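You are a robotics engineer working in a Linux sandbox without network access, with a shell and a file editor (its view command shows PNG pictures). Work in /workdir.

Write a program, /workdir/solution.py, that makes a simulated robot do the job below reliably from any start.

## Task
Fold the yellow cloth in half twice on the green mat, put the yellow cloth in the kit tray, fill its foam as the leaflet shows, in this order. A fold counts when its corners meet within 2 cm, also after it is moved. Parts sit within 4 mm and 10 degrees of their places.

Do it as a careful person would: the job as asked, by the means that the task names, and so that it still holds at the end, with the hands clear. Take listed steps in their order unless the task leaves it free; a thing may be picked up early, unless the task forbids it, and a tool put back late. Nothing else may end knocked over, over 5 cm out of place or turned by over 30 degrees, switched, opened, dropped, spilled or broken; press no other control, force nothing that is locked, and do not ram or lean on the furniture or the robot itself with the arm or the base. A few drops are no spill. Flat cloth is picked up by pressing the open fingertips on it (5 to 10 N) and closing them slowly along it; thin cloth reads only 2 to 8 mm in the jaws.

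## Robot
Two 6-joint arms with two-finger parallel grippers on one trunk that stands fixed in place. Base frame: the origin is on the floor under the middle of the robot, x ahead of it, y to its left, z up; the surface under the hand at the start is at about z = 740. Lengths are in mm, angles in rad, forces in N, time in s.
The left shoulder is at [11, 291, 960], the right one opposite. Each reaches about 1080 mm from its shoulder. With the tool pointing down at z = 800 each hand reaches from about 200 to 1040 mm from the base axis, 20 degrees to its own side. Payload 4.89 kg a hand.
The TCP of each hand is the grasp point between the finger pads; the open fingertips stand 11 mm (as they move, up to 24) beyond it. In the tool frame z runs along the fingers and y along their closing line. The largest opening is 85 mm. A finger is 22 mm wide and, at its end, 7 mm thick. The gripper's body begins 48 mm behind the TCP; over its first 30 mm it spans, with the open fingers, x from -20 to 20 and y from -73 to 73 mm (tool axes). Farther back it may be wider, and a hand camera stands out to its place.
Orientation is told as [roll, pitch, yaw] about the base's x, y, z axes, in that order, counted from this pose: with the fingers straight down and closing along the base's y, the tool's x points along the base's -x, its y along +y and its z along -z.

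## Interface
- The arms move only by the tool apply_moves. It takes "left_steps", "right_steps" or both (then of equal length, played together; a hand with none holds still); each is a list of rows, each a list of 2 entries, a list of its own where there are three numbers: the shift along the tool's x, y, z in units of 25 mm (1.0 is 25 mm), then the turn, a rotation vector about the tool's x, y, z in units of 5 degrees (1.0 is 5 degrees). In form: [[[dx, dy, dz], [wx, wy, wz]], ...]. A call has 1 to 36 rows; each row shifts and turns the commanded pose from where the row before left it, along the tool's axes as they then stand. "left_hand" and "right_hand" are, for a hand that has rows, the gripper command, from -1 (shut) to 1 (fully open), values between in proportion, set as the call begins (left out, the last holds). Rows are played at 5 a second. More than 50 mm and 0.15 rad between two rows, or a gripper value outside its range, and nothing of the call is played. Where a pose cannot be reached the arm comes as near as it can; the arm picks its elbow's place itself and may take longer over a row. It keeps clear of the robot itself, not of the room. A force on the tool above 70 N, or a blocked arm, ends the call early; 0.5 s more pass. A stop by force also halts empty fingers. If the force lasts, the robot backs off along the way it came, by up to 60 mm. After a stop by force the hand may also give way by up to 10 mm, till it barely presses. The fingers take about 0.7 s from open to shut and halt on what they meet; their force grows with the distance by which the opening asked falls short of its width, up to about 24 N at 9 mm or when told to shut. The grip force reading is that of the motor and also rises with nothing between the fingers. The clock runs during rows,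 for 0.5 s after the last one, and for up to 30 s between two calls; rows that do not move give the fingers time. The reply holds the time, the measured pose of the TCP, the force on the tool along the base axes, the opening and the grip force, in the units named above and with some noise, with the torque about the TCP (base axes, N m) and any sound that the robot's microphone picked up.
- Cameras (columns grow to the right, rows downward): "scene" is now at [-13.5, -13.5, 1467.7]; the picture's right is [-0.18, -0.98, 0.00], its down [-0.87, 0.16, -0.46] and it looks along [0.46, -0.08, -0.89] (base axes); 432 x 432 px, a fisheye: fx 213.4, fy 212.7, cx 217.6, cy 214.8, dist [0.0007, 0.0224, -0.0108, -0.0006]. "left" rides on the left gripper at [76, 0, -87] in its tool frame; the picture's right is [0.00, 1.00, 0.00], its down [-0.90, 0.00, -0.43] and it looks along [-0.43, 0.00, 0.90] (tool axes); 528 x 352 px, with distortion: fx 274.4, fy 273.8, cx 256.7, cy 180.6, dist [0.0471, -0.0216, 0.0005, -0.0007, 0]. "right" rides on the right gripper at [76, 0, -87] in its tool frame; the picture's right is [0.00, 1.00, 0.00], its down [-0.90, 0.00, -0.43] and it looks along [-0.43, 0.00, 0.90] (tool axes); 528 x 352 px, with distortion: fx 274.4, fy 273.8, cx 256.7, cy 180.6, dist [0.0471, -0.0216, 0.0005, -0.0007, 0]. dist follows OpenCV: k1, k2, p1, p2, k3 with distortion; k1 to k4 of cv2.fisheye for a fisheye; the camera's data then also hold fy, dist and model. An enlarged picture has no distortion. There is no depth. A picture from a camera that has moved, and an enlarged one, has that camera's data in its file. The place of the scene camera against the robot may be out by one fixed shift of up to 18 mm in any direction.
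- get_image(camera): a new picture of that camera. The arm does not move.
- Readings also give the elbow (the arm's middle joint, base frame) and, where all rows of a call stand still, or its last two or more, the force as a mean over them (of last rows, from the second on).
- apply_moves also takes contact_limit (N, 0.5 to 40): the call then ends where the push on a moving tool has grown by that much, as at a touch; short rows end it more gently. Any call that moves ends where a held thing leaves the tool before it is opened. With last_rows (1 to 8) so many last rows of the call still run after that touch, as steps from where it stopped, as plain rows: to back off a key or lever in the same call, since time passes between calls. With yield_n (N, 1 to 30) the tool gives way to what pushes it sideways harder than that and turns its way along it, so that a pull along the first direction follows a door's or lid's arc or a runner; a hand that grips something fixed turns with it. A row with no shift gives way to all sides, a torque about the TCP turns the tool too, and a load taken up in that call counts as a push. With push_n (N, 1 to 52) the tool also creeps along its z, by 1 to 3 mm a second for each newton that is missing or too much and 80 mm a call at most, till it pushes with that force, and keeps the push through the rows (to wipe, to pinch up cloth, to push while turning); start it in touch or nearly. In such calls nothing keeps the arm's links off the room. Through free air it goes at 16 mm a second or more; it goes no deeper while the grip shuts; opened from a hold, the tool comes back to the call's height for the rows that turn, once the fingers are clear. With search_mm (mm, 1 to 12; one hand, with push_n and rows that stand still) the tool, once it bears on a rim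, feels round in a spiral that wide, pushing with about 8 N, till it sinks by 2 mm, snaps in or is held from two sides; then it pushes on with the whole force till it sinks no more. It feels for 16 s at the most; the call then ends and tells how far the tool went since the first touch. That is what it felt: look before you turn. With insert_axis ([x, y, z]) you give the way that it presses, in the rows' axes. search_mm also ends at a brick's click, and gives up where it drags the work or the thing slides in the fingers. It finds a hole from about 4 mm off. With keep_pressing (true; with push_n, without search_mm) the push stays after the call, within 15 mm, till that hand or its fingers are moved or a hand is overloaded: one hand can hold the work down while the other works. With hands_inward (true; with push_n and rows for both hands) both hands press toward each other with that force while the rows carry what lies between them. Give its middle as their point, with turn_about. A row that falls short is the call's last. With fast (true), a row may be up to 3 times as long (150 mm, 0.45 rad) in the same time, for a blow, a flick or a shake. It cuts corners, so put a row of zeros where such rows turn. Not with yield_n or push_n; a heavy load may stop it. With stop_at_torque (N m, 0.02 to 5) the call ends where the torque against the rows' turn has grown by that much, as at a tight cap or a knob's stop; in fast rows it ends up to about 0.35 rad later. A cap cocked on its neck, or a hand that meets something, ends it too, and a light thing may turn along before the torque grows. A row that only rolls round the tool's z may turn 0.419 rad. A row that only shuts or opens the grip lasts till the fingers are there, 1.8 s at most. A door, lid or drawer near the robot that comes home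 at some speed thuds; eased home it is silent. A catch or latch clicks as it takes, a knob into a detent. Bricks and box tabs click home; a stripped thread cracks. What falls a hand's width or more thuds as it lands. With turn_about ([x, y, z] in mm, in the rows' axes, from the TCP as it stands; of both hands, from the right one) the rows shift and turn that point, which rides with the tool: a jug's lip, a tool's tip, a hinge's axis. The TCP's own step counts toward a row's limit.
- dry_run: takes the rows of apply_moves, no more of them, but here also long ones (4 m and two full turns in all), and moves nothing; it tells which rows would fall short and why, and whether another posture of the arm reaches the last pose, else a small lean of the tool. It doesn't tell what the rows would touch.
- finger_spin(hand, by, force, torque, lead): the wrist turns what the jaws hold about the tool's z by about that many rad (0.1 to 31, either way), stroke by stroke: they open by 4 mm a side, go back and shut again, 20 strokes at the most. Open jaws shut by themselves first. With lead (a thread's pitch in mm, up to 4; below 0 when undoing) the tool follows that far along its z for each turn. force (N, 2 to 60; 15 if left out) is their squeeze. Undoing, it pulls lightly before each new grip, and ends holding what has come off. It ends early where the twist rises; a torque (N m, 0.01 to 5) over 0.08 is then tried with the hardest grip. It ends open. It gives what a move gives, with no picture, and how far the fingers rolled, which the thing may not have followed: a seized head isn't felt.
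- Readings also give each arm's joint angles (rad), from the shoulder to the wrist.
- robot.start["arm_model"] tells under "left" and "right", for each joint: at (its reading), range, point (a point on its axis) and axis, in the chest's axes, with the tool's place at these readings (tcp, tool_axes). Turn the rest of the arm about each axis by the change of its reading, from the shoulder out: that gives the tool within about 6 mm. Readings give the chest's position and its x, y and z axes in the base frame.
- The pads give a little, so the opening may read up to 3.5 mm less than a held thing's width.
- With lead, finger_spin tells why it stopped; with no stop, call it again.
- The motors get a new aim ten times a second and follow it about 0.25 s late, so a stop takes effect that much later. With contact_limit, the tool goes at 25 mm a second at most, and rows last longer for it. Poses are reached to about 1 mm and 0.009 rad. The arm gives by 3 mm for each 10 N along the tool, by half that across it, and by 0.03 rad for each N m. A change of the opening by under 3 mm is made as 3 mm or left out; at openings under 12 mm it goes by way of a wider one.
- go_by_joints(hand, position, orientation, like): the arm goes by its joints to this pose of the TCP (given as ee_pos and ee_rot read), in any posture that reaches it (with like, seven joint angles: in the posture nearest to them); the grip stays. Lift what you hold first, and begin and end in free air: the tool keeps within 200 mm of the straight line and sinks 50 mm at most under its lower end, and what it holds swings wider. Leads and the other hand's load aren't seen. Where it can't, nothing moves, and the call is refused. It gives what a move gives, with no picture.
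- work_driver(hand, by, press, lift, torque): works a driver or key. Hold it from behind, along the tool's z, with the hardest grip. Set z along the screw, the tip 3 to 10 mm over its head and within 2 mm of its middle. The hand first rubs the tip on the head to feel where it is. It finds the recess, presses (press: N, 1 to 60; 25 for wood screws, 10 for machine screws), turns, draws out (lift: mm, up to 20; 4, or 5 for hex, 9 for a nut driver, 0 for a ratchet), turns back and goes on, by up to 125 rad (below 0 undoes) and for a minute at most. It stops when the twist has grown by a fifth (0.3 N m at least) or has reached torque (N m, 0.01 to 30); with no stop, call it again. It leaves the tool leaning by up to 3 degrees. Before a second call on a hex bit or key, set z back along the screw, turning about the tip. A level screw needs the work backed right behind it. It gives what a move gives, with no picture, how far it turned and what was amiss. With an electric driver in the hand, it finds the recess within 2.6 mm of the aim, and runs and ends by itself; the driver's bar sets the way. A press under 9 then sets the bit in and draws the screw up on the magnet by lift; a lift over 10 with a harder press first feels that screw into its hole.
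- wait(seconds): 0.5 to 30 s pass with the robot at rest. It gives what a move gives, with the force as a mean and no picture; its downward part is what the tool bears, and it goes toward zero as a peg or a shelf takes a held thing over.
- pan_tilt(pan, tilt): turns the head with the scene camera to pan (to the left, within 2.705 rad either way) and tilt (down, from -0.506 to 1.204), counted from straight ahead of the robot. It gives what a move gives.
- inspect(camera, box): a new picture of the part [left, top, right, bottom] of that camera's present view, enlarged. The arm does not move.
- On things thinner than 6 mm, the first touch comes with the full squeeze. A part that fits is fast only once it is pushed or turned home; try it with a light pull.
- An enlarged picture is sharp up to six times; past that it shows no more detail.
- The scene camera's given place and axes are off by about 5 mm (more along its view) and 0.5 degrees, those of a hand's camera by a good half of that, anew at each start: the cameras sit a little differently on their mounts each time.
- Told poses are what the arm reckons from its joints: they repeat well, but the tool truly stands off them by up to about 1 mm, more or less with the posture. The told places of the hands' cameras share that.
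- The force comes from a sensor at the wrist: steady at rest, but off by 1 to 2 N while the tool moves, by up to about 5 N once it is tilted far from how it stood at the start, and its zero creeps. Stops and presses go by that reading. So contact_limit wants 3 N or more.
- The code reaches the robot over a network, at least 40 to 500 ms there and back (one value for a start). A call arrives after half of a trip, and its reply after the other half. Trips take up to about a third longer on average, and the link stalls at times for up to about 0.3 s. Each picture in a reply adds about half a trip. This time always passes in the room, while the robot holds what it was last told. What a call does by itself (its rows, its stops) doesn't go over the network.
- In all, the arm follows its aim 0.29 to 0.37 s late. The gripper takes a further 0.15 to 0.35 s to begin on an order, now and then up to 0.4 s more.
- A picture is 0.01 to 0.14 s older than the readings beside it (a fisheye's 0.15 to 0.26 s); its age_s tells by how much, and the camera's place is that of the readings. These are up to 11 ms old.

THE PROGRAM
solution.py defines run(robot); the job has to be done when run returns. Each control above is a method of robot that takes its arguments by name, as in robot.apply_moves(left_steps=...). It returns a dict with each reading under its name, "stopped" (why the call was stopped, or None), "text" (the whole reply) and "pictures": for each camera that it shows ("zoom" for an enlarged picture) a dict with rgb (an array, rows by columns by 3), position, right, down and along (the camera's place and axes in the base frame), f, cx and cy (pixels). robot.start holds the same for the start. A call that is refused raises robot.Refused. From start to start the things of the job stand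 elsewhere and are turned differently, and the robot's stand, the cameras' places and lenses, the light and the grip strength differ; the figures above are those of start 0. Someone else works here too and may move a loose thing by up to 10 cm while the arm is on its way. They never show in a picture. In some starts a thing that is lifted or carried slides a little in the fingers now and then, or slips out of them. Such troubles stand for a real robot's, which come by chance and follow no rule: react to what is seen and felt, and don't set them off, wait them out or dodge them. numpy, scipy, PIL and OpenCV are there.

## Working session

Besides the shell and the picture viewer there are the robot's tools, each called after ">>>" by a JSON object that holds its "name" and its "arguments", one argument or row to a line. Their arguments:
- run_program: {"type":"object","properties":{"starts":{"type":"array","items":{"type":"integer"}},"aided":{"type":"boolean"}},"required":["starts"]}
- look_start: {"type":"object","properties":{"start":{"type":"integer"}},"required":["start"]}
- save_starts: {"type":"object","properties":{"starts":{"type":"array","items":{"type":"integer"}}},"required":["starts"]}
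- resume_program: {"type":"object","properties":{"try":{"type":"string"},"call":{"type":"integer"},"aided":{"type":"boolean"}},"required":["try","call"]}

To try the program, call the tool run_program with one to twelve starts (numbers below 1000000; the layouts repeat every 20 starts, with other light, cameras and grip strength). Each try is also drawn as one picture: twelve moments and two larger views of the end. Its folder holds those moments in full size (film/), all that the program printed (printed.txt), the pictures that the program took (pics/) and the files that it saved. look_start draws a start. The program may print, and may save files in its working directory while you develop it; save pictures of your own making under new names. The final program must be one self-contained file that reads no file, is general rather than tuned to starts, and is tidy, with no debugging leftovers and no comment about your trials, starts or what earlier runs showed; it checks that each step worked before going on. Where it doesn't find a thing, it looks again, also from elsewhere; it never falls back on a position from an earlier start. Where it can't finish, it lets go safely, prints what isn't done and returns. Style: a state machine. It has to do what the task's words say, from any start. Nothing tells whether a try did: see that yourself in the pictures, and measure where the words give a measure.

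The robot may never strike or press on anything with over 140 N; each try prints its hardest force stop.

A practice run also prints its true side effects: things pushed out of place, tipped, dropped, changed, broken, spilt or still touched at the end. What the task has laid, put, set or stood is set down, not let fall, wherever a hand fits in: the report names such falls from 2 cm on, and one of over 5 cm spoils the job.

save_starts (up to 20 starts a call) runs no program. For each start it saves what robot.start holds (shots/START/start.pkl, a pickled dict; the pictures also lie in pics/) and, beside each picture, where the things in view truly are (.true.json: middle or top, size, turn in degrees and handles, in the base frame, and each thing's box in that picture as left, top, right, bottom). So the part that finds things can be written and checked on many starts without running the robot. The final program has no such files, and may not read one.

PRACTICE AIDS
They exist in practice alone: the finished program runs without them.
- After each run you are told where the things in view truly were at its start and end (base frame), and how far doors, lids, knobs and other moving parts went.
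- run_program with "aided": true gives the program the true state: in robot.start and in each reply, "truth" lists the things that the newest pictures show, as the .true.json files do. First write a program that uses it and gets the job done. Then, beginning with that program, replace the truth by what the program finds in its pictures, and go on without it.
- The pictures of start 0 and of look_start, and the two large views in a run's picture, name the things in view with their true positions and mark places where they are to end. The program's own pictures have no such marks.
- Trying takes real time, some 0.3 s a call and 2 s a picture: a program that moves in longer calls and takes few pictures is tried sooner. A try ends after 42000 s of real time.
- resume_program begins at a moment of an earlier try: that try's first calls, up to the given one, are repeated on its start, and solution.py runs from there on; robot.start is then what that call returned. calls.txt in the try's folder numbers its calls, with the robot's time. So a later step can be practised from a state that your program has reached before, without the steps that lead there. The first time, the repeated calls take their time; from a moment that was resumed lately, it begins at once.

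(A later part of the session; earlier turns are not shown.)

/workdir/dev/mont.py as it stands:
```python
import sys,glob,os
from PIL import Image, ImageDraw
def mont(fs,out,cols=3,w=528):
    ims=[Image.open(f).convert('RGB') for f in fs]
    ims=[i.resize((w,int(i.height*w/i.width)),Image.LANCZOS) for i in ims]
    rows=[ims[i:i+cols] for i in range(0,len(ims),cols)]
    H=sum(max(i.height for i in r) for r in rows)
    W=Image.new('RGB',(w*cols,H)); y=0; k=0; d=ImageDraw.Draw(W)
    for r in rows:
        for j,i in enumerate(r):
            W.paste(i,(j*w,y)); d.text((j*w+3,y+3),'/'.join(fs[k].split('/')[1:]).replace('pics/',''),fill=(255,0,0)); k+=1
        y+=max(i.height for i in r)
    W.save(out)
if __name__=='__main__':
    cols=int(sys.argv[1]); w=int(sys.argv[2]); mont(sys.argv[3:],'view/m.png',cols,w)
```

```bash
cd /workdir && ls runs/193_start134/pics/*.png | xargs -n1 basename | tr '\n' ' '; echo; cat src/50_kit.py
```

```text
000_left.png 000_right.png 000_scene.png 003_scene.png 006_left.png 010_left.png 014_left.png 017_left.png 021_left.png 025_right.png 029_right.png 032_right.png 036_right.png 040_left.png 044_scene.png 047_right.png 051_left.png 054_left.png 084_left.png 097_left.png 112_left.png 178_left.png 182_left.png 183_zoom.png 195_left.png 198_left.png 199_zoom.png 202_right.png 206_left.png 225_left.png 234_right.png 237_right.png 241_right.png 242_zoom.png 253_right.png 257_right.png 258_zoom.png 261_right.png 264_right.png 267_right.png 271_right.png 274_right.png 278_right.png 281_right.png 284_right.png 296_right.png 299_right.png 302_right.png 306_right.png 309_right.png 321_right.png 324_right.png 327_right.png 330_right.png 333_right.png 345_right.png 348_right.png 351_right.png 355_right.png 358_right.png 367_right.png 370_right.png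 374_right.png 377_right.png 389_right.png 392_right.png 395_right.png 398_right.png 401_right.png 413_right.png 416_right.png 419_right.png 422_right.png 423_zoom.png 
# --------------------------------------------------------------------- kit

Grasp = namedtuple("Grasp", "hand tip axes width")


def cheapest(options):
    """The best of some (cost, choice)."""
    return min(options, key=lambda option: option[0], default=(np.inf, None))


def choose(options, part):
    cost, choice = cheapest(options)
    if cost == np.inf:
        raise StepFailed(f"the hand has no room for the {part.name}")
    return choice


class Kit:
    """The tray, and filling its foam."""

    BAY = -50.0         # the middle of the cloth's bay, from the tray's
    FOAM_BLOCK = 97.0
    HANDS_APART = 19.0  # along a part that both hands hold

    def __init__(self, arms, eyes):
        self.arms, self.eyes = arms, eyes
        self.tray = None
        self.white = None       # the table's colour in the hand's pictures
        self.places = {}        # where each part was last seen
        self.seated = []
        self.tried = []         # the tool's axes in grasps of the present part that came to nothing

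    @property
    def bay(self):
        return self.tray.moved(self.BAY)

    @property
    def aside(self):
        """A spot on the mat beside the foam."""
        return self.tray.point(-40, 260)

    def look(self, point, distance, yaw=0.0, slant=0.0):
        return View(self.eyes.look("right", point, distance, yaw, slant), self.white)

    def find_tray(self, near):
        """Find the tray roughly by its dark bay, and the wall beyond it."""
        bay = self.eyes.survey(tray_dark, 20000, near.origin)
        plan = Plan(self.eyes.look("right", at(bay - (0, 90), TABLE), 430), bay, 500, TABLE, 2.0)
        strip = np.median(chroma(plan.rgb)[200:300], 0)
        self.white = np.median(strip[90:180], 0)
        self.arms.body.wall = plan.origin[1] + plan.step * max(np.flatnonzero(
            np.linalg.norm(strip[:130] - self.white, axis=1) > 0.12), default=0) - 10
        outlines = plan.outlines(tray_dark(plan.rgb) & plan.seen, 20000)
        if not outlines:
            raise StepFailed("the tray is not in sight")
        frame = box(min(outlines, key=lambda outline: norm(centroid(outline) - bay)), near.yaw)[0]
        self.tray = frame.moved(-self.BAY)
        DEV("rough tray", bay, self.tray.origin, self.tray.yaw, self.arms.body.wall)

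    def measure_tray(self):
        """Fit the outlines of the foam and its holes; tells the view."""
        pieces = [(prism(part.hole, 0) + at(part.seat, 0), False) for part in PARTS if part not in self.seated]
        pieces += [(prism((101, 196), 0) + (self.FOAM_BLOCK, 0, 0), False), (prism((300, 200), 0), False)]
        for distance, shifts, turns in ((250, (-8, 8), (0,)), (400, range(-96, 97, 16), (-10, 0, 10)), (250, (-8, 8), (0,))):
            view = self.look(at(self.tray.point(80, 0), FOAM), distance, 0, 25)
            guesses = [(Place(at(self.tray.point(x, y), FOAM), turned(0, 0, self.tray.yaw + turn)), (8, 8, 0, 0, 0, 4))
                       for x, y, turn in product(shifts, shifts, turns)]
            score, place = fit([view], pieces, guesses)
            DEV("tray", round(score, 2), place.centre, bearing(place.axes[:, 0]))
            if score > 0.3:
                self.tray = Frame(place.centre[:2], bearing(place.axes[:, 0]))
                if len(turns) == 1:
                    return view
        raise StepFailed("the tray's foam is not in sight")

    def seat(self, part):
        return Place(at(self.tray.point(*part.seat), MAT + part.size[2] / 2), turned(0, 0, self.tray.yaw))

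    def shows_seated(self, view, part):
        seat = self.seat(part)
        shoulder = seat.centre + seat.axes @ vec(-part.size[0] / 2, 0, 0.22 * part.size[2] if part.is_round else part.size[2] / 2 - 8)
        DEV("check", part.name, round(view.blobs(part, shoulder[None, None])[0].item(), 2), TRUTH(part))
        return view.blobs(part, shoulder[None, None])[0].item() > 0.25

    def lies(self, part):
        return self.places[part].axes[2, 2] < 0.7

    def lies_flat(self, part):
        """Whether only the very fingertips can take a part, by its edges."""
        return part.is_thin and abs(self.places[part].axes[2, 0]) > 0.9

    def survey(self, parts, shift):
        """Look over the table round the tray from four sides."""
        views = [self.look(at(self.tray.point(ahead, left + shift), TABLE), 420, yaw, 20)
                 for ahead, left, yaw in ((-170, -150, -70), (40, -190, -100), (40, -190, 100), (-170, -150, 70))]
        for part in parts:
            spots = likely_spots(views, part, self.tray.point(-70, -130 + shift), 320, 3)
            self.places[part] = locate(views, part, spots)[1]
            DEV("survey", part.name, self.places[part].centre)

    def find(self, part):
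        """Look closely at a part where it was last seen, and search for it if it is not there."""
        for shift in (None, 0, 130, 300):
            if shift is not None:
                self.survey([other for other in PARTS if other == part or not (shift or other in self.seated)], shift)
            if part in self.places:
                aim = self.places[part].centre
                views = [self.look(aim, 240, yaw, 28) for yaw in (-85, 0, 85)]
                spots = likely_spots(views, part, aim, 110, 2)
                score, place = locate(views, part, spots)
                DEV("find", part.name, round(score, 2), place.centre, place.axes[:, 2].round(2).tolist(), TRUTH(part))
                if score > (0.6 if part.is_thin else 0.41):
                    self.places[part] = place
                    return
        raise StepFailed(f"the {part.name} is not in sight")

    def awkwardness(self, part, grasp, play):
        """How much the hand leans, and crowds the table, the tray, the other parts and the leaflet behind the tray."""
        hand, tip, axes, width = grasp
        if axes[2, 2] > -0.78 or not all(self.arms.can_stand(hand, tip - back * axes[:, 2], axes) for back in (0, 50)):
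            return np.inf
        fingers = [[*(tip + axes @ vec(0, side * ((width + play) / 2 + out), -back)), radius]
                   for side in (1, -1) for out, back, radius in ((2, 8, 9), (3, 28, 11), (17, 52, 15))]
        balls = np.concatenate([fingers, self.arms.body.balls(hand, tip, axes)])
        (ahead, left), (z, radius) = self.tray.local(balls[:, :2]).T, balls[:, 2:].T
        outside = np.maximum(np.abs(ahead) - 150, np.abs(left) - 100)
        in_bay = 95 - np.maximum(np.abs(ahead - self.BAY), np.abs(left))
        from_tray = np.hypot(np.maximum(np.maximum(outside, in_bay), 0), np.maximum(z - FOAM, 0))
        from_leaflet = 0.84 * (165 - ahead) + 0.54 * (z - TABLE)
        rooms = [(gaps - radius).min() for gaps in (z - TABLE + 10, from_tray + 10, from_leaflet)]
        rooms += [room(balls, other.balls(place)) for other, place in self.places.items() if other != part]
        numbers = self.arms.body.numbers(hand, tip, axes)
        lean = norm(numbers[4:])
        return lean + lean ** 2 / 100 + abs(numbers[3]) / 50 + width / 10 + sum(max(0, 20 - gap) ** 2 / 8 for gap in rooms)

    def best_pick(self, part, picks):
        """The least awkward of some grasps of a part where it is, with its awkwardness."""
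        return cheapest((self.awkwardness(part, pick, 16) + 30 * sum(norm(pick.axes - tried) < 0.4 for tried in self.tried), pick)
                        for pick in picks)

    def best_put(self, part, width, pitch):
        """The same for the part in its hole."""
        centre, axes = self.seat(part)
        puts = [Grasp("right", centre + part.neck * UP, axes @ hold, width) for hold in part.holds(width, pitch)]
        return cheapest((self.awkwardness(part, put, 8), put) for put in puts)

    def plan_standing(self, part):
        """The grasp of a standing part, and the same grasp with the part in its hole."""
        centre, axes = self.places[part]
        neck = centre + part.neck * axes[:, 2]
        if part.is_thin and axes[2, 2] > 0.98:      # loose in its holder: the jaws set it upright
            axes = turned(0, 0, bearing(axes[:, 0]))
        plans = []
        for pitch, width in product(range(-35, 36, 5), set(part.size[:1 if part.is_thin else 2])):
            picks = [Grasp("right", neck, axes @ hold, width) for hold in part.holds(width, pitch)]
            costs, grasps = zip(self.best_pick(part, picks), self.best_put(part, width, pitch))
            plans.append((sum(costs), grasps))
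        return choose(plans, part)

    def plan_lying(self, part):
        """A grasp across a fallen part in which both fingers get down beside it, and the tool's pitch along it."""
        centre, axes = self.places[part]
        on_side = not part.is_round and abs(axes[2, 1]) > 0.7
        width, height = part.size[:2] if on_side else part.size[1::-1]
        across = unit(np.cross(UP, axes[:, 2])) if part.is_round else axes[:, 1 - on_side]
        plans = []
        for pitch, roll, turn in product(range(-35, 36, 5), range(-35, 36, 5), (0, 180)):
            tool_axes = tool(bearing(across) + 90 + turn) @ turned(roll, 0, 0) @ turned(0, pitch, 0)
            slope = np.degrees(np.arcsin(tool_axes[:, 2] @ axes[:, 2])) * np.sign(tool_axes[:, 0] @ axes[:, 2])
            if width * norm(np.cross(tool_axes[:, 1], across)) < max(height, 3):
                cost, pick = self.best_pick(part, [Grasp("right", centre, tool_axes, width)])
                plans.append((cost + 3 * part.is_thin * abs(slope), (pick, slope)))
        return choose(plans, part)

    def feel_toward(self, hand, tip):
        """Move the fingertips toward a point, till they touch."""
        self.arms.follow([{hand: (tip, self.arms.axes(hand))}], speed=25, contact_limit=4)

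    def take(self, part, grasp):
        """Shut the fingers on a part; tells how far they came to stand off the grasp, in the tool's axes."""
        hand, tip, axes, width = grasp
        opening = width + (9 if self.lies(part) else 16)
        self.tried.append(axes)
        self.arms.travel({hand: (tip - (part.grip + 15) * axes[:, 2], axes)}, opening, HOVER)
        light_touch = {hand: self.arms.force(hand)[2] + 3}
        self.feel_toward(hand, tip + 8 * self.lies(part) * axes[:, 2])
        if norm(self.arms.tip(hand) - tip) > 11:
            raise StepFailed(f"something is in the way to the {part.name}")
        if self.lies_flat(part):
            for next_opening in (opening, opening, width):
                self.arms.bear(light_touch, opening, next_opening)
        self.arms.rest([hand], 1, 0)
        DEV("took", self.arms.width(hand), self.arms.tip(hand) - tip, self.arms.force(hand), TRUTH(part))
        self.check_hold(part, grasp)
        return axes.T @ (self.arms.tip(hand) - tip) * (1, 0, 1)

    def check_hold(self, part, grasp):
        if not max(grasp.width - 4, self.arms.EMPTY) < self.arms.width(grasp.hand) < grasp.width + 4:
            raise HoldLost(f"the {part.name} is not in the fingers")

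    def round_the_bay(self, point):
        ahead, left = self.tray.local(point[:2])
        return [self.tray.point(x, 150 if left > 100 else -150) for x in (ahead, 50)] if ahead < 50 else []

    def way(self, part, pick, put):
        """A path over the other parts from a grasp to above another one, which keeps from over the cloth."""
        height = HOVER + (15 if self.lies(part) else part.size[2] - part.grip)
        corners = [*self.round_the_bay(pick.tip), *reversed(self.round_the_bay(put.tip))]
        points = [at(point, height) for point in (pick.tip, *corners, put.tip, put.tip)]
        for turn_after in range(len(points) - 1):
            poses = [(point, put.axes if index > turn_after else pick.axes) for index, point in enumerate(points)]
            path = [{pick.hand: pose} for pose in (*poses, (put.tip + 50 * UP, put.axes))]
            if self.arms.can_follow(path, {**self.arms.PARK, pick.hand: (pick.tip, pick.axes)}):
                return path
        raise StepFailed(f"the arm has no room to carry the {part.name}")

    def carry(self, part, pick, put):
        path = self.way(part, pick, put)
        self.arms.shift([pick.hand], 30 * UP, speed=60)
        self.arms.follow(path)
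        self.check_hold(part, pick)

    def insert(self, grasp):
        """Lower the held part into its hole, feeling round if it comes down on the rim; tells whether it went in."""
        hand, tip, axes, _ = grasp
        under_rim = tip[2] + FOAM - MAT - 5
        for x, y in ((0, 0), (2.5, 0), (-2.5, 0), (0, 2), (0, -2), (5, 0), (-5, 0), (0, 5), (0, -5), (7.5, 0), (-7.5, 0)):
            goal = tip + x * np.cross(axes[:, 1], UP) + y * axes[:, 1]
            if x or y:
                self.arms.follow([{hand: (at(point, self.arms.tip(hand)[2] + 5), axes)} for point in (self.arms.tip(hand), goal)], speed=30)
            self.feel_toward(hand, goal - 3 * UP)
            DEV("down", x, y, self.arms.tip(hand) - tip)
            if self.arms.tip(hand)[2] < under_rim:
                return True
            under_rim = max(under_rim, self.arms.tip(hand)[2] - 15)
        return False

    def let_go(self, hand):
        self.arms.rest([hand], 1, np.clip(self.arms.width(hand) + 9, 13, FULL_OPEN))
        tip, axes = self.arms.tip(hand) - 50 * self.arms.axes(hand)[:, 2], self.arms.axes(hand)
        self.arms.follow([{hand: (point, axes)} for point in (tip, at(tip, max(tip[2], HOVER)))], speed=120)

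    def deliver(self, part, pick, put):
        """Take the held part to its hole; one that does not go in is put back."""
        self.carry(part, pick, put)
        if not self.insert(put):
            self.carry(part, put, pick)
            self.insert(pick)

    def move_standing(self, part):
        pick, put = self.plan_standing(part)
        DEV("move", [self.arms.body.numbers(*g[:3]).round() for g in (pick, put)], pick.width)
        self.way(part, pick, put)
        try:
            off = self.take(part, pick)
            self.deliver(part, *(grasp._replace(tip=grasp.tip + grasp.axes @ off) for grasp in (pick, put)))
        finally:
            self.let_go("right")

    def lay_on_mat(self, part):
        """Bring a fallen part to where both hands reach it."""
        pick, pitch = self.plan_lying(part)
        put = pick._replace(tip=at(self.aside, MAT), axes=tool(90 * np.sign(-pick.axes[1, 0]), pitch))
        DEV("move aside", self.arms.body.numbers(*pick[:3]).round(), pick.width, pitch)
        self.way(part, pick, put)
        try:
            self.take(part, pick)
            self.carry(part, pick, put)
            self.feel_toward("right", put.tip - 6 * UP)
            self.places[part] = self.places[part]._replace(centre=put.tip)
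        finally:
            self.let_go("right")

    def turn_up(self, part):
        """The left hand lifts a lying part and offers its top to the right hand."""
        centre, axes = self.places[part]
        to_top = axes[:, 2] if part.is_round else -np.sign(axes[1, 2]) * axes[:, 2]
        pick = Grasp("left", centre + (part.neck - self.HANDS_APART) * to_top, tool(bearing(to_top)), part.size[1])
        middle, giving, taking = at(self.aside, HOVER), tool(-90, -45), leaned(tool(), heading(-90), 45)
        self.arms.travel(self.arms.PARK)
        try:
            off = self.take(part, pick)
            self.arms.shift(["left"], 40 * UP, speed=60)
            self.arms.follow([{"left": (middle + giving @ off, giving)}])
            self.check_hold(part, pick)
            self.places[part] = self.places[part]._replace(axes=np.eye(3))
            try:
                self.take(part, Grasp("right", middle - self.HANDS_APART * taking[:, 2], taking, part.size[0]))
            except StepFailed:
                self.let_go("right")
                self.arms.travel({**self.arms.PARK, "left": (pick.tip + 40 * UP, pick.axes)})
                self.feel_toward("left", pick.tip - 8 * UP)
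                raise
        finally:
            self.let_go("left")

    def move_lying(self, part):
        put = choose([self.best_put(part, part.size[0], 0)], part)
        self.turn_up(part)
        try:
            self.arms.travel({"left": self.arms.PARK["left"]})
            self.deliver(part, put._replace(tip=at(self.aside, put.tip[2])), put)
        finally:
            self.let_go("right")

    def put_in(self, part):
        self.measure_tray()
        self.find(part)
        if self.lies(part):
            self.lay_on_mat(part)
            self.measure_tray()
            self.find(part)
        if self.lies(part):
            self.move_lying(part)
        else:
            self.move_standing(part)
        if not self.shows_seated(self.measure_tray(), part):
            raise StepFailed(f"the {part.name} is not in its hole")
        self.places[part] = self.seat(part)
        self.seated.append(part)
        self.tried.clear()
```

```bash
cd /workdir && python3 dev/mont.py 2 640 runs/193_start134/pics/413_right.png runs/193_start134/pics/416_right.png runs/193_start135/pics/404_right.png runs/193_start135/pics/407_right.png
```

```text
(no output)
```

View /workdir/view/m.png

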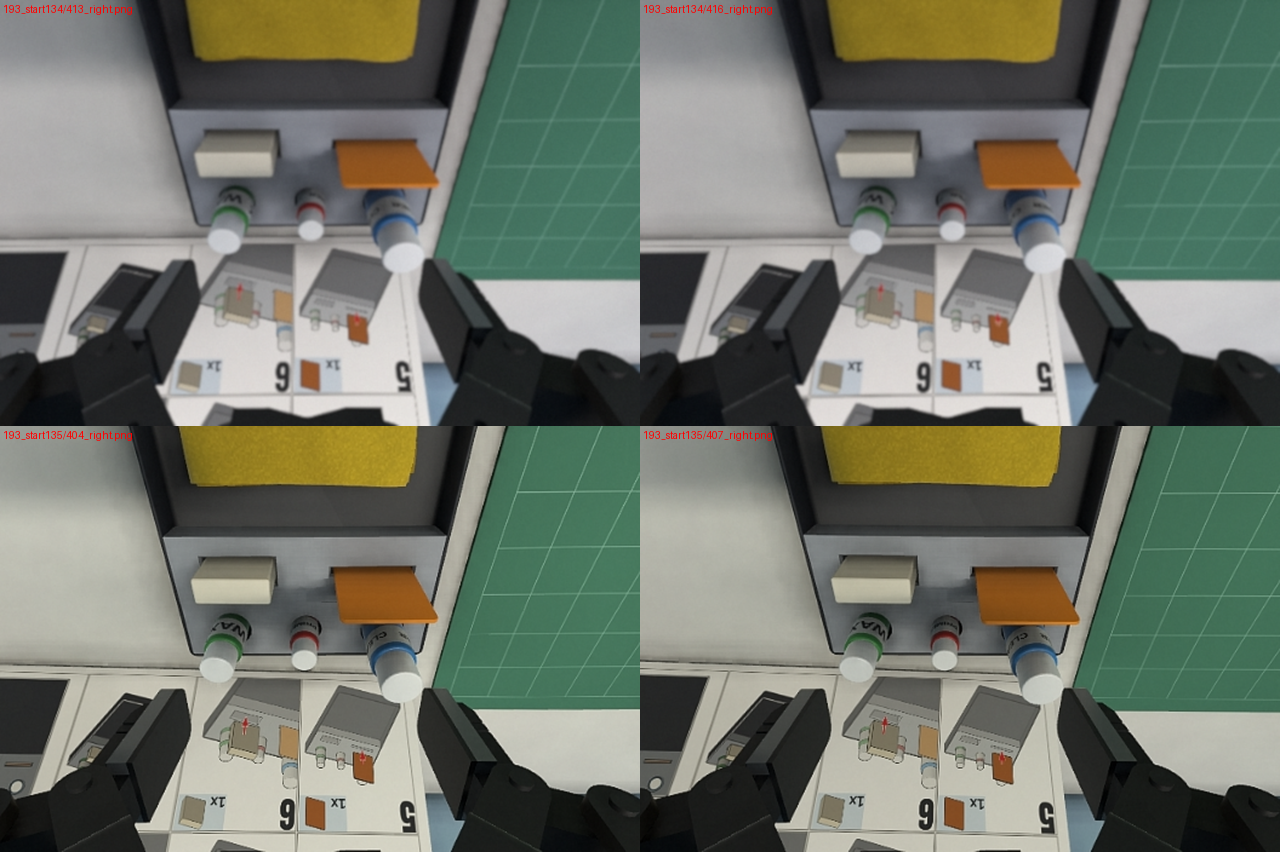

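```bash
cd /workdir && python3 dev/mont.py 2 528 runs/193_start134/pics/355_right.png runs/193_start134/pics/374_right.png; cmp solution.py keep/final193.py && echo same
```

```text
same
```

>>> {"name": "run_program", "arguments": {
  "starts": [142,143,144,145,146,147,148,149,157,162,166,169]
}}

```text
start 142: the program ran to its end; ended at 859 s after 442 calls; force stops 0; side effects: none; picture: runs/194_start142/film.png
truly, at the start (base frame, mm): yellow cloth middle [790.0, 171.0, 758.0], its own corners [[770.0, 222.0, 749.0], [709.0, 186.0, 745.0], [861.0, 68.0, 745.0], [906.0, 219.0, 746.0]], 37% lying open; green mat top [725.0, 180.0, 744.0], turned 90.0 degrees; kit tray top [630.0, -190.0, 744.0], turned -90.0 degrees; blue spray bottle middle [625.0, -347.0, 789.0], turned 179.0 degrees; red primer bottle middle [770.0, -385.0, 774.0], turned 57.0 degrees; green wax tube middle [443.0, -239.0, 780.0], turned 16.0 degrees; pocket squeegee middle [559.0, -345.0, 789.0], turned -90.0 degrees; felt block middle [676.0, -472.0, 770.0], turned -126.0 degrees; kit tray middle [680.0, -190.0, 755.0], turned -90.0 degrees
truly, at the end (base frame, mm): yellow cloth middle [625.0, -192.0, 748.0], its own corners [[697.0, -129.0, 745.0], [698.0, -125.0, 748.0], [695.0, -121.0, 746.0], [695.0, -123.0, 745.0]], 26% lying open; green mat top [725.0, 180.0, 744.0], turned 90.0 degrees; kit tray top [630.0, -190.0, 744.0], turned -90.0 degrees; blue spray bottle middle [802.0, -127.0, 793.0], turned 179.0 degrees; red primer bottle middle [802.0, -190.0, 778.0], turned -3.0 degrees; green wax tube middle [803.0, -250.0, 784.0], turned -18.0 degrees; pocket squeegee middle [750.0, -141.0, 789.0], turned -90.0 degrees; felt block middle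 [752.0, -238.0, 774.0], turned -90.0 degrees; kit tray middle [680.0, -190.0, 755.0], turned -90.0 degrees; wax tin middle [480.0, 735.0, 748.0], turned -100.0 degrees; brush middle [580.0, 745.0, 749.0], turned -96.0 degrees
The kit is packed.

start 143: the program ran to its end; ended at 1675 s after 817 calls; force stops 0; side effects: none; picture: runs/194_start143/film.png
truly, at the start (base frame, mm): yellow cloth middle [759.0, 264.0, 759.0], its own corners [[720.0, 332.0, 761.0], [681.0, 265.0, 745.0], [849.0, 172.0, 746.0], [891.0, 317.0, 745.0]], 32% lying open; green mat top [725.0, 180.0, 744.0], turned 90.0 degrees; kit tray top [630.0, -190.0, 744.0], turned -90.0 degrees; blue spray bottle middle [647.0, -430.0, 789.0], turned -131.0 degrees; red primer bottle middle [664.0, -379.0, 774.0], turned -6.0 degrees; green wax tube middle [808.0, -373.0, 780.0], turned 58.0 degrees; pocket squeegee middle [559.0, -345.0, 789.0], turned -90.0 degrees; felt block middle [470.0, -422.0, 770.0], turned -134.0 degrees; kit tray middle [680.0, -190.0, 755.0], turned -90.0 degrees
truly, at the end (base frame, mm): yellow cloth middle [578.0, 106.0, 746.0], its own corners [[531.0, 253.0, 746.0], [518.0, -39.0, 744.0], [679.0, -44.0, 745.0], [712.0, 244.0, 745.0]], 77% lying open; green mat top [725.0, 180.0, 744.0], turned 90.0 degrees; kit tray top [630.0, -190.0, 744.0], turned -90.0 degrees; blue spray bottle middle [647.0, -430.0, 789.0], turned -131.0 degrees; red primer bottle middle [664.0, -379.0, 774.0], turned -6.0 degrees; green wax tube middle [808.0, -373.0, 780.0], turned 58.0 degrees; pocket squeegee middle [559.0, -345.0, 789.0], turned -90.0 degrees; felt block middle [470.0, -422.0, 770.0], turned -134.0 degrees; kit tray middle [680.0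, -190.0, 755.0], turned -90.0 degrees; wax tin middle [480.0, 735.0, 748.0], turned -100.0 degrees; brush middle [580.0, 745.0, 749.0], turned -96.0 degrees
Not done: opening the cloth
Not done: the first fold
Not done: the second fold
Not done: putting the cloth in the tray
Not done: filling the foam
Not done: the last check
Not in the foam: blue spray bottle
Not in the foam: red primer bottle
Not in the foam: green wax tube
Not in the foam: pocket squeegee
Not in the foam: felt block

start 144: the program ran to its end; ended at 833 s after 457 calls; force stops 0; side effects: none; picture: runs/194_start144/film.png
truly, at the start (base frame, mm): yellow cloth middle [736.0, 213.0, 761.0], its own corners [[699.0, 258.0, 745.0], [664.0, 195.0, 745.0], [850.0, 216.0, 745.0], [798.0, 338.0, 745.0]], 30% lying open; green mat top [675.0, 180.0, 744.0], turned 90.0 degrees; kit tray top [580.0, -190.0, 744.0], turned -90.0 degrees; blue spray bottle middle [733.0, -427.0, 789.0], turned -82.0 degrees; red primer bottle middle [759.0, -358.0, 774.0], turned 19.0 degrees; green wax tube middle [562.0, -344.0, 780.0], turned -133.0 degrees; pocket squeegee middle [509.0, -345.0, 789.0], turned -90.0 degrees; felt block middle [659.0, -347.0, 770.0], turned -109.0 degrees; cleaning kit leaflet middle [911.0, -305.0, 873.0], turned -86.0 degrees; kit tray middle [630.0, -190.0, 755.0], turned -90.0 degrees
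truly, at the end (base frame, mm): yellow cloth middle [573.0, -194.0, 748.0], its own corners [[646.0, -138.0, 745.0], [646.0, -128.0, 754.0], [643.0, -124.0, 756.0], [644.0, -125.0, 745.0]], 26% lying open; green mat top [675.0, 180.0, 744.0], turned 90.0 degrees; kit tray top [580.0, -190.0, 744.0], turned -90.0 degrees; blue spray bottle middle [752.0, -128.0, 793.0], turned -41.0 degrees; red primer bottle middle [752.0, -191.0, 778.0], turned -40.0 degrees; green wax tube middle [752.0, -250.0, 784.0], turned -164.0 degrees; pocket squeegee middle [704.0, -142.0, 789.0], turned 90.0 degrees; felt block middle [702.0, -239.0, 774.0], turned -90.0 degrees; kit tray middle [630.0, -190.0, 755.0], turned -90.0 degrees; cleaning kit leaflet middle [911.0, -305.0, 873.0], turned -86.0 degrees; brush middle [530.0, 745.0, 749.0], turned -96.0 degrees; wax tin middle [430.0, 735.0, 748.0], turned -100.0 degrees
fill: stopped in row 5 (right hand): the held thing left the tool; the commanded pose is now the measured one
The kit is packed.

start 145: the program ran to its end; ended at 659 s after 345 calls; force stops 0; side effects: none; picture: runs/194_start145/film.png
truly, at the start (base frame, mm): yellow cloth middle [641.0, 194.0, 760.0], its own corners [[595.0, 226.0, 758.0], [568.0, 159.0, 745.0], [759.0, 144.0, 745.0], [742.0, 298.0, 747.0]], 32% lying open; green mat top [675.0, 180.0, 744.0], turned 90.0 degrees; kit tray top [580.0, -190.0, 744.0], turned -90.0 degrees; blue spray bottle middle [681.0, -410.0, 789.0], turned -118.0 degrees; red primer bottle middle [617.0, -355.0, 774.0], turned 105.0 degrees; green wax tube middle [765.0, -371.0, 780.0], turned 141.0 degrees; pocket squeegee middle [509.0, -345.0, 789.0], turned -90.0 degrees; felt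 block middle [577.0, -460.0, 770.0], turned -22.0 degrees; kit tray middle [630.0, -190.0, 755.0], turned -90.0 degrees; cleaning kit leaflet middle [919.0, -301.0, 873.0], turned -91.0 degrees
truly, at the end (base frame, mm): yellow cloth middle [575.0, -193.0, 748.0], its own corners [[645.0, -128.0, 745.0], [646.0, -124.0, 748.0], [644.0, -121.0, 746.0], [644.0, -123.0, 745.0]], 26% lying open; green mat top [675.0, 180.0, 744.0], turned 90.0 degrees; kit tray top [580.0, -190.0, 744.0], turned -90.0 degrees; blue spray bottle middle [753.0, -128.0, 793.0], turned -148.0 degrees; red primer bottle middle [751.0, -190.0, 778.0], turned 42.0 degrees; green wax tube middle [751.0, -250.0, 784.0], turned 170.0 degrees; pocket squeegee middle [701.0, -141.0, 789.0], turned -90.0 degrees; felt block middle [701.0, -239.0, 774.0], turned 90.0 degrees; kit tray middle [630.0, -190.0, 755.0], turned -90.0 degrees; cleaning kit leaflet middle [919.0, -301.0, 873.0], turned -91.0 degrees; brush middle [530.0, 745.0, 749.0], turned -96.0 degrees; wax tin middle [430.0, 735.0, 748.0], turned -100.0 degrees
The kit is packed.

start 146: the program ran to its end; ended at 775 s after 409 calls; force stops 0; side effects: none; picture: runs/194_start146/film.png
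truly, at the start (base frame, mm): yellow cloth middle [854.0, 152.0, 758.0], its own corners [[821.0, 198.0, 749.0], [773.0, 145.0, 745.0], [957.0, 91.0, 745.0], [954.0, 240.0, 747.0]], 35% lying open; green mat top [775.0, 80.0, 744.0], turned 90.0 degrees; kit tray top [680.0, -290.0, 744.0], turned -90.0 degrees; blue spray bottle middle [806.0, -470.0, 789.0], turned -100.0 degrees; red primer bottle middle [874.0, -468.0, 774.0], turned 58.0 degrees; green wax tube middle [722.0, -473.0, 780.0], turned -132.0 degrees; pocket squeegee middle [609.0, -445.0, 789.0], turned -90.0 degrees; felt block middle [862.0, -530.0, 770.0], turned -168.0 degrees
truly, at the end (base frame, mm): yellow cloth middle [677.0, -291.0, 748.0], its own corners [[746.0, -225.0, 745.0], [747.0, -221.0, 750.0], [747.0, -218.0, 748.0], [744.0, -218.0, 745.0]], 25% lying open; green mat top [775.0, 80.0, 744.0], turned 90.0 degrees; kit tray top [680.0, -290.0, 744.0], turned -90.0 degrees; blue spray bottle middle [852.0, -228.0, 793.0], turned -100.0 degrees; green wax tube middle [853.0, -350.0, 784.0], turned -162.0 degrees; pocket squeegee middle [805.0, -241.0, 789.0], turned 90.0 degrees; felt block middle [801.0, -339.0, 774.0], turned -90.0 degrees; wax tin middle [530.0, 635.0, 748.0], turned -100.0 degrees; kit tray middle [730.0, -290.0, 755.0], turned -90.0 degrees; red pack middle [435.0, 645.0, 748.0], turned -87.0 degrees; brush middle [630.0, 645.0, 749.0], turned -96.0 degrees; mailer right inner wall middle [490.0, 746.0, 741.0], turned to 0.0 degrees (shut 90.0, open 0.0)
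truly, parts that move: mailer right inner wall turns from 90 (shut) to 0 (open) degrees: 0 at the start, 0 to 0 on the way, 0 at the end
The kit is packed.

start 147: the program ran to its end; ended at 700 s after 364 calls; force stops 0; side effects: none; picture: runs/194_start147/film.png
truly, at the start (base frame, mm): yellow cloth middle [765.0, 146.0, 757.0], its own corners [[730.0, 194.0, 753.0], [685.0, 139.0, 745.0], [878.0, 97.0, 745.0], [870.0, 256.0, 746.0]], 40% lying open; green mat top [775.0, 130.0, 744.0], turned 90.0 degrees; kit tray top [680.0, -240.0, 744.0], turned -90.0 degrees; blue spray bottle middle [670.0, -499.0, 789.0], turned -94.0 degrees; red primer bottle middle [824.0, -427.0, 774.0], turned 78.0 degrees; green wax tube middle [504.0, -442.0, 780.0], turned 160.0 degrees; pocket squeegee middle [609.0, -395.0, 789.0], turned -90.0 degrees; felt block middle [756.0, -433.0, 770.0], turned 24.0 degrees; kit tray middle [730.0, -240.0, 755.0], turned -90.0 degrees
truly, at the end (base frame, mm): yellow cloth middle [677.0, -241.0, 748.0], its own corners [[744.0, -177.0, 745.0], [754.0, -182.0, 748.0], [747.0, -170.0, 748.0], [745.0, -170.0, 746.0]], 27% lying open; green mat top [775.0, 130.0, 744.0], turned 90.0 degrees; kit tray top [680.0, -240.0, 744.0], turned -90.0 degrees; blue spray bottle middle [852.0, -177.0, 793.0], turned -48.0 degrees; red primer bottle middle [852.0, -239.0, 778.0], turned 139.0 degrees; green wax tube middle [852.0, -299.0, 784.0], turned -170.0 degrees; pocket squeegee middle [802.0, -190.0, 789.0], turned 90.0 degrees; felt block middle [802.0, -288.0, 774.0], turned 91.0 degrees; kit tray middle [730.0, -240.0, 755.0], turned -90.0 degrees; wax tin middle [530.0, 685.0, 748.0], turned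 -100.0 degrees; red pack middle [435.0, 695.0, 748.0], turned -87.0 degrees; brush middle [630.0, 695.0, 749.0], turned -96.0 degrees
The kit is packed.

start 148: the program ran to its end; ended at 706 s after 362 calls; force stops 0; side effects: none; picture: runs/194_start148/film.png
truly, at the start (base frame, mm): yellow cloth middle [698.0, 249.0, 759.0], its own corners [[672.0, 286.0, 745.0], [611.0, 240.0, 745.0], [788.0, 169.0, 745.0], [808.0, 329.0, 745.0]], 37% lying open; green mat top [725.0, 130.0, 744.0], turned 90.0 degrees; kit tray top [630.0, -240.0, 744.0], turned -90.0 degrees; blue spray bottle middle [698.0, -439.0, 789.0], turned -10.0 degrees; red primer bottle middle [774.0, -457.0, 774.0], turned -23.0 degrees; green wax tube middle [704.0, -530.0, 780.0], turned -162.0 degrees; pocket squeegee middle [559.0, -395.0, 789.0], turned -90.0 degrees; felt block middle [633.0, -402.0, 770.0], turned 83.0 degrees; kit tray middle [680.0, -240.0, 755.0], turned -90.0 degrees; cleaning kit leaflet middle [973.0, -351.0, 873.0], turned -91.0 degrees
truly, at the end (base frame, mm): yellow cloth middle [627.0, -244.0, 748.0], its own corners [[698.0, -179.0, 745.0], [701.0, -177.0, 747.0], [699.0, -175.0, 746.0], [697.0, -175.0, 745.0]], 26% lying open; green mat top [725.0, 130.0, 744.0], turned 90.0 degrees; kit tray top [630.0, -240.0, 744.0], turned -90.0 degrees; blue spray bottle middle [803.0, -177.0, 793.0], turned -10.0 degrees; red primer bottle middle [802.0, -239.0, 778.0], turned -83.0 degrees; green wax tube middle [803.0, -299.0, 784.0], turned -72.0 degrees; pocket squeegee middle [752.0, -190.0, 789.0], turned -90.0 degrees; felt block middle [752.0, -289.0, 774.0], turned 90.0 degrees; kit tray middle [680.0, -240.0, 755.0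], turned -90.0 degrees; wax tin middle [480.0, 685.0, 748.0], turned -100.0 degrees; brush middle [580.0, 695.0, 749.0], turned -96.0 degrees; red pack middle [385.0, 695.0, 748.0], turned -87.0 degrees
The kit is packed.

start 149: the program ran to its end; ended at 858 s after 414 calls; force stops 0; side effects: none; picture: runs/194_start149/film.png
truly, at the start (base frame, mm): yellow cloth middle [674.0, 271.0, 758.0], its own corners [[657.0, 314.0, 748.0], [591.0, 285.0, 745.0], [753.0, 163.0, 745.0], [802.0, 311.0, 745.0]], 33% lying open; green mat top [675.0, 180.0, 744.0], turned 90.0 degrees; kit tray top [580.0, -190.0, 744.0], turned -90.0 degrees; blue spray bottle middle [605.0, -358.0, 789.0], turned -51.0 degrees; red primer bottle middle [350.0, -285.0, 774.0], turned 3.0 degrees; green wax tube middle [674.0, -349.0, 780.0], turned 54.0 degrees; pocket squeegee middle [509.0, -345.0, 789.0], turned -90.0 degrees; felt block middle [663.0, -451.0, 770.0], turned -61.0 degrees; cleaning kit leaflet middle [897.0, -355.0, 873.0], turned -91.0 degrees; kit tray middle [630.0, -190.0, 755.0], turned -90.0 degrees
truly, at the end (base frame, mm): yellow cloth middle [575.0, -192.0, 748.0], its own corners [[647.0, -130.0, 745.0], [648.0, -124.0, 747.0], [644.0, -120.0, 746.0], [644.0, -123.0, 745.0]], 27% lying open; green mat top [675.0, 180.0, 744.0], turned 90.0 degrees; kit tray top [580.0, -190.0, 744.0], turned -90.0 degrees; blue spray bottle middle [752.0, -127.0, 793.0], turned -51.0 degrees; red primer bottle middle [752.0, -189.0, 778.0], turned -57.0 degrees; green wax tube middle [753.0, -249.0, 784.0], turned 25.0 degrees; pocket squeegee middle [705.0, -140.0, 789.0], turned -90.0 degrees; felt block middle [702.0, -238.0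, 774.0], turned -89.0 degrees; kit tray middle [630.0, -190.0, 755.0], turned -90.0 degrees; cleaning kit leaflet middle [897.0, -355.0, 873.0], turned -91.0 degrees; brush middle [530.0, 745.0, 749.0], turned -96.0 degrees; wax tin middle [430.0, 735.0, 748.0], turned -100.0 degrees
The kit is packed.

start 157: the program ran to its end; ended at 691 s after 351 calls; force stops 0; side effects: none; picture: runs/194_start157/film.png
truly, at the start (base frame, mm): yellow cloth middle [732.0, 137.0, 756.0], its own corners [[721.0, 175.0, 745.0], [654.0, 143.0, 745.0], [838.0, 77.0, 745.0], [859.0, 221.0, 745.0]], 36% lying open; green mat top [675.0, 130.0, 744.0], turned 90.0 degrees; kit tray top [580.0, -240.0, 744.0], turned -90.0 degrees; blue spray bottle middle [757.0, -463.0, 789.0], turned 79.0 degrees; red primer bottle middle [721.0, -408.0, 774.0], turned -75.0 degrees; green wax tube middle [643.0, -397.0, 780.0], turned 21.0 degrees; pocket squeegee middle [509.0, -395.0, 789.0], turned -90.0 degrees; felt block middle [614.0, -513.0, 770.0], turned -19.0 degrees; kit tray middle [630.0, -240.0, 755.0], turned -90.0 degrees
truly, at the end (base frame, mm): yellow cloth middle [578.0, -241.0, 748.0], its own corners [[644.0, -170.0, 745.0], [648.0, -171.0, 747.0], [642.0, -165.0, 747.0], [642.0, -167.0, 746.0]], 26% lying open; green mat top [675.0, 130.0, 744.0], turned 90.0 degrees; kit tray top [581.0, -240.0, 744.0], turned -90.0 degrees; blue spray bottle middle [753.0, -177.0, 793.0], turned 95.0 degrees; red primer bottle middle [754.0, -239.0, 778.0], turned -134.0 degrees; green wax tube middle [753.0, -298.0, 784.0], turned -5.0 degrees; pocket squeegee middle [703.0, -191.0, 789.0], turned -89.0 degrees; felt block middle [703.0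, -288.0, 774.0], turned 90.0 degrees; kit tray middle [631.0, -240.0, 755.0], turned -90.0 degrees; brush middle [530.0, 695.0, 749.0], turned -96.0 degrees; wax tin middle [430.0, 685.0, 748.0], turned -100.0 degrees; red pack middle [335.0, 695.0, 748.0], turned -87.0 degrees; cleaning kit leaflet middle [926.0, -372.0, 873.0], turned -90.0 degrees
The kit is packed.

start 162: the program ran to its end; ended at 928 s after 449 calls; force stops 0; side effects: none; picture: runs/194_start162/film.png
truly, at the start (base frame, mm): yellow cloth middle [789.0, 172.0, 758.0], its own corners [[770.0, 223.0, 749.0], [709.0, 186.0, 745.0], [861.0, 69.0, 745.0], [906.0, 220.0, 746.0]], 37% lying open; green mat top [725.0, 180.0, 744.0], turned 90.0 degrees; kit tray top [630.0, -190.0, 744.0], turned -90.0 degrees; blue spray bottle middle [625.0, -346.0, 789.0], turned 179.0 degrees; red primer bottle middle [770.0, -385.0, 774.0], turned 57.0 degrees; green wax tube middle [443.0, -239.0, 780.0], turned 16.0 degrees; pocket squeegee middle [559.0, -345.0, 789.0], turned -90.0 degrees; felt block middle [677.0, -472.0, 770.0], turned -126.0 degrees; kit tray middle [680.0, -190.0, 755.0], turned -90.0 degrees
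truly, at the end (base frame, mm): yellow cloth middle [627.0, -192.0, 748.0], its own corners [[696.0, -126.0, 745.0], [699.0, -123.0, 746.0], [696.0, -122.0, 745.0], [693.0, -120.0, 745.0]], 25% lying open; green mat top [725.0, 180.0, 744.0], turned 90.0 degrees; kit tray top [630.0, -190.0, 744.0], turned -90.0 degrees; blue spray bottle middle [802.0, -127.0, 793.0], turned 179.0 degrees; red primer bottle middle [802.0, -189.0, 778.0], turned -2.0 degrees; green wax tube middle [802.0, -249.0, 784.0], turned -15.0 degrees; pocket squeegee middle [754.0, -141.0, 789.0], turned 90.0 degrees; felt block middle [753.0, -239.0, 774.0], turned -90.0 degrees; kit tray middle [680.0, -190.0, 755.0], turned -90.0 degrees; wax tin middle [480.0, 735.0, 748.0], turned -100.0 degrees; brush middle [580.0, 745.0, 749.0], turned -96.0 degrees
The kit is packed.

start 166: the program ran to its end; ended at 914 s after 479 calls; force stops 0; side effects: none; picture: runs/194_start166/film.png
truly, at the start (base frame, mm): yellow cloth middle [854.0, 152.0, 758.0], its own corners [[821.0, 198.0, 749.0], [773.0, 145.0, 745.0], [957.0, 91.0, 745.0], [954.0, 240.0, 747.0]], 35% lying open; green mat top [775.0, 80.0, 744.0], turned 90.0 degrees; kit tray top [680.0, -290.0, 744.0], turned -90.0 degrees; blue spray bottle middle [806.0, -470.0, 789.0], turned -100.0 degrees; red primer bottle middle [874.0, -468.0, 774.0], turned 58.0 degrees; green wax tube middle [722.0, -473.0, 780.0], turned -132.0 degrees; pocket squeegee middle [609.0, -445.0, 789.0], turned -90.0 degrees
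truly, at the end (base frame, mm): yellow cloth middle [676.0, -290.0, 748.0], its own corners [[746.0, -226.0, 745.0], [747.0, -221.0, 752.0], [747.0, -219.0, 750.0], [744.0, -221.0, 745.0]], 26% lying open; green mat top [775.0, 80.0, 744.0], turned 90.0 degrees; kit tray top [679.0, -290.0, 744.0], turned -90.0 degrees; blue spray bottle middle [851.0, -228.0, 793.0], turned -100.0 degrees; green wax tube middle [852.0, -351.0, 784.0], turned -103.0 degrees; pocket squeegee middle [805.0, -241.0, 789.0], turned -90.0 degrees; felt block middle [801.0, -339.0, 774.0], turned -90.0 degrees; wax tin middle [530.0, 635.0, 748.0], turned -100.0 degrees; kit tray middle [729.0, -290.0, 755.0], turned -90.0 degrees; red pack middle [435.0, 645.0, 748.0], turned -87.0 degrees; brush middle [630.0, 645.0, 749.0], turned -96.0 degrees; mailer right inner wall middle [490.0, 746.0, 741.0], turned to 0.0 degrees (shut 90.0, open 0.0)
truly, parts that move: mailer right inner wall turns from 90 (shut) to 0 (open) degrees: 0 at the start, 0 to 0 on the way, 0 at the end
uncurl: a corner stays curled
The kit is packed.

start 169: the program ran to its end; ended at 887 s after 398 calls; force stops 0; side effects: none; picture: runs/194_start169/film.png
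truly, at the start (base frame, mm): yellow cloth middle [674.0, 271.0, 758.0], its own corners [[657.0, 314.0, 748.0], [591.0, 285.0, 745.0], [753.0, 163.0, 745.0], [802.0, 311.0, 745.0]], 33% lying open; green mat top [675.0, 180.0, 744.0], turned 90.0 degrees; kit tray top [580.0, -190.0, 744.0], turned -90.0 degrees; blue spray bottle middle [605.0, -358.0, 789.0], turned -51.0 degrees; red primer bottle middle [350.0, -285.0, 774.0], turned 3.0 degrees; green wax tube middle [674.0, -349.0, 780.0], turned 54.0 degrees; pocket squeegee middle [509.0, -345.0, 789.0], turned -90.0 degrees; felt block middle [663.0, -451.0, 770.0], turned -61.0 degrees; kit tray middle [630.0, -190.0, 755.0], turned -90.0 degrees
truly, at the end (base frame, mm): yellow cloth middle [577.0, -188.0, 748.0], its own corners [[642.0, -117.0, 745.0], [647.0, -119.0, 747.0], [644.0, -115.0, 746.0], [640.0, -112.0, 746.0]], 26% lying open; green mat top [675.0, 180.0, 744.0], turned 90.0 degrees; kit tray top [580.0, -190.0, 744.0], turned -90.0 degrees; blue spray bottle middle [753.0, -127.0, 793.0], turned -51.0 degrees; red primer bottle middle [751.0, -191.0, 778.0], turned 105.0 degrees; green wax tube middle [752.0, -249.0, 784.0], turned 85.0 degrees; pocket squeegee middle [700.0, -140.0, 789.0], turned 90.0 degrees; felt block middle [702.0, -239.0, 774.0], turned -89.0 degrees; kit tray middle [630.0, -190.0, 755.0], turned -90.0 degrees; cleaning kit leaflet middle [897.0, -355.0, 873.0], turned -91.0 degrees; brush middle [530.0, 745.0, 749.0], turned -96.0 degrees; wax tin middle [430.0, 735.0, 748.0], turned -100.0 degrees
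fill: stopped in row 15 (right hand): the held thing left the tool; the commanded pose is now the measured one
The kit is packed.
```

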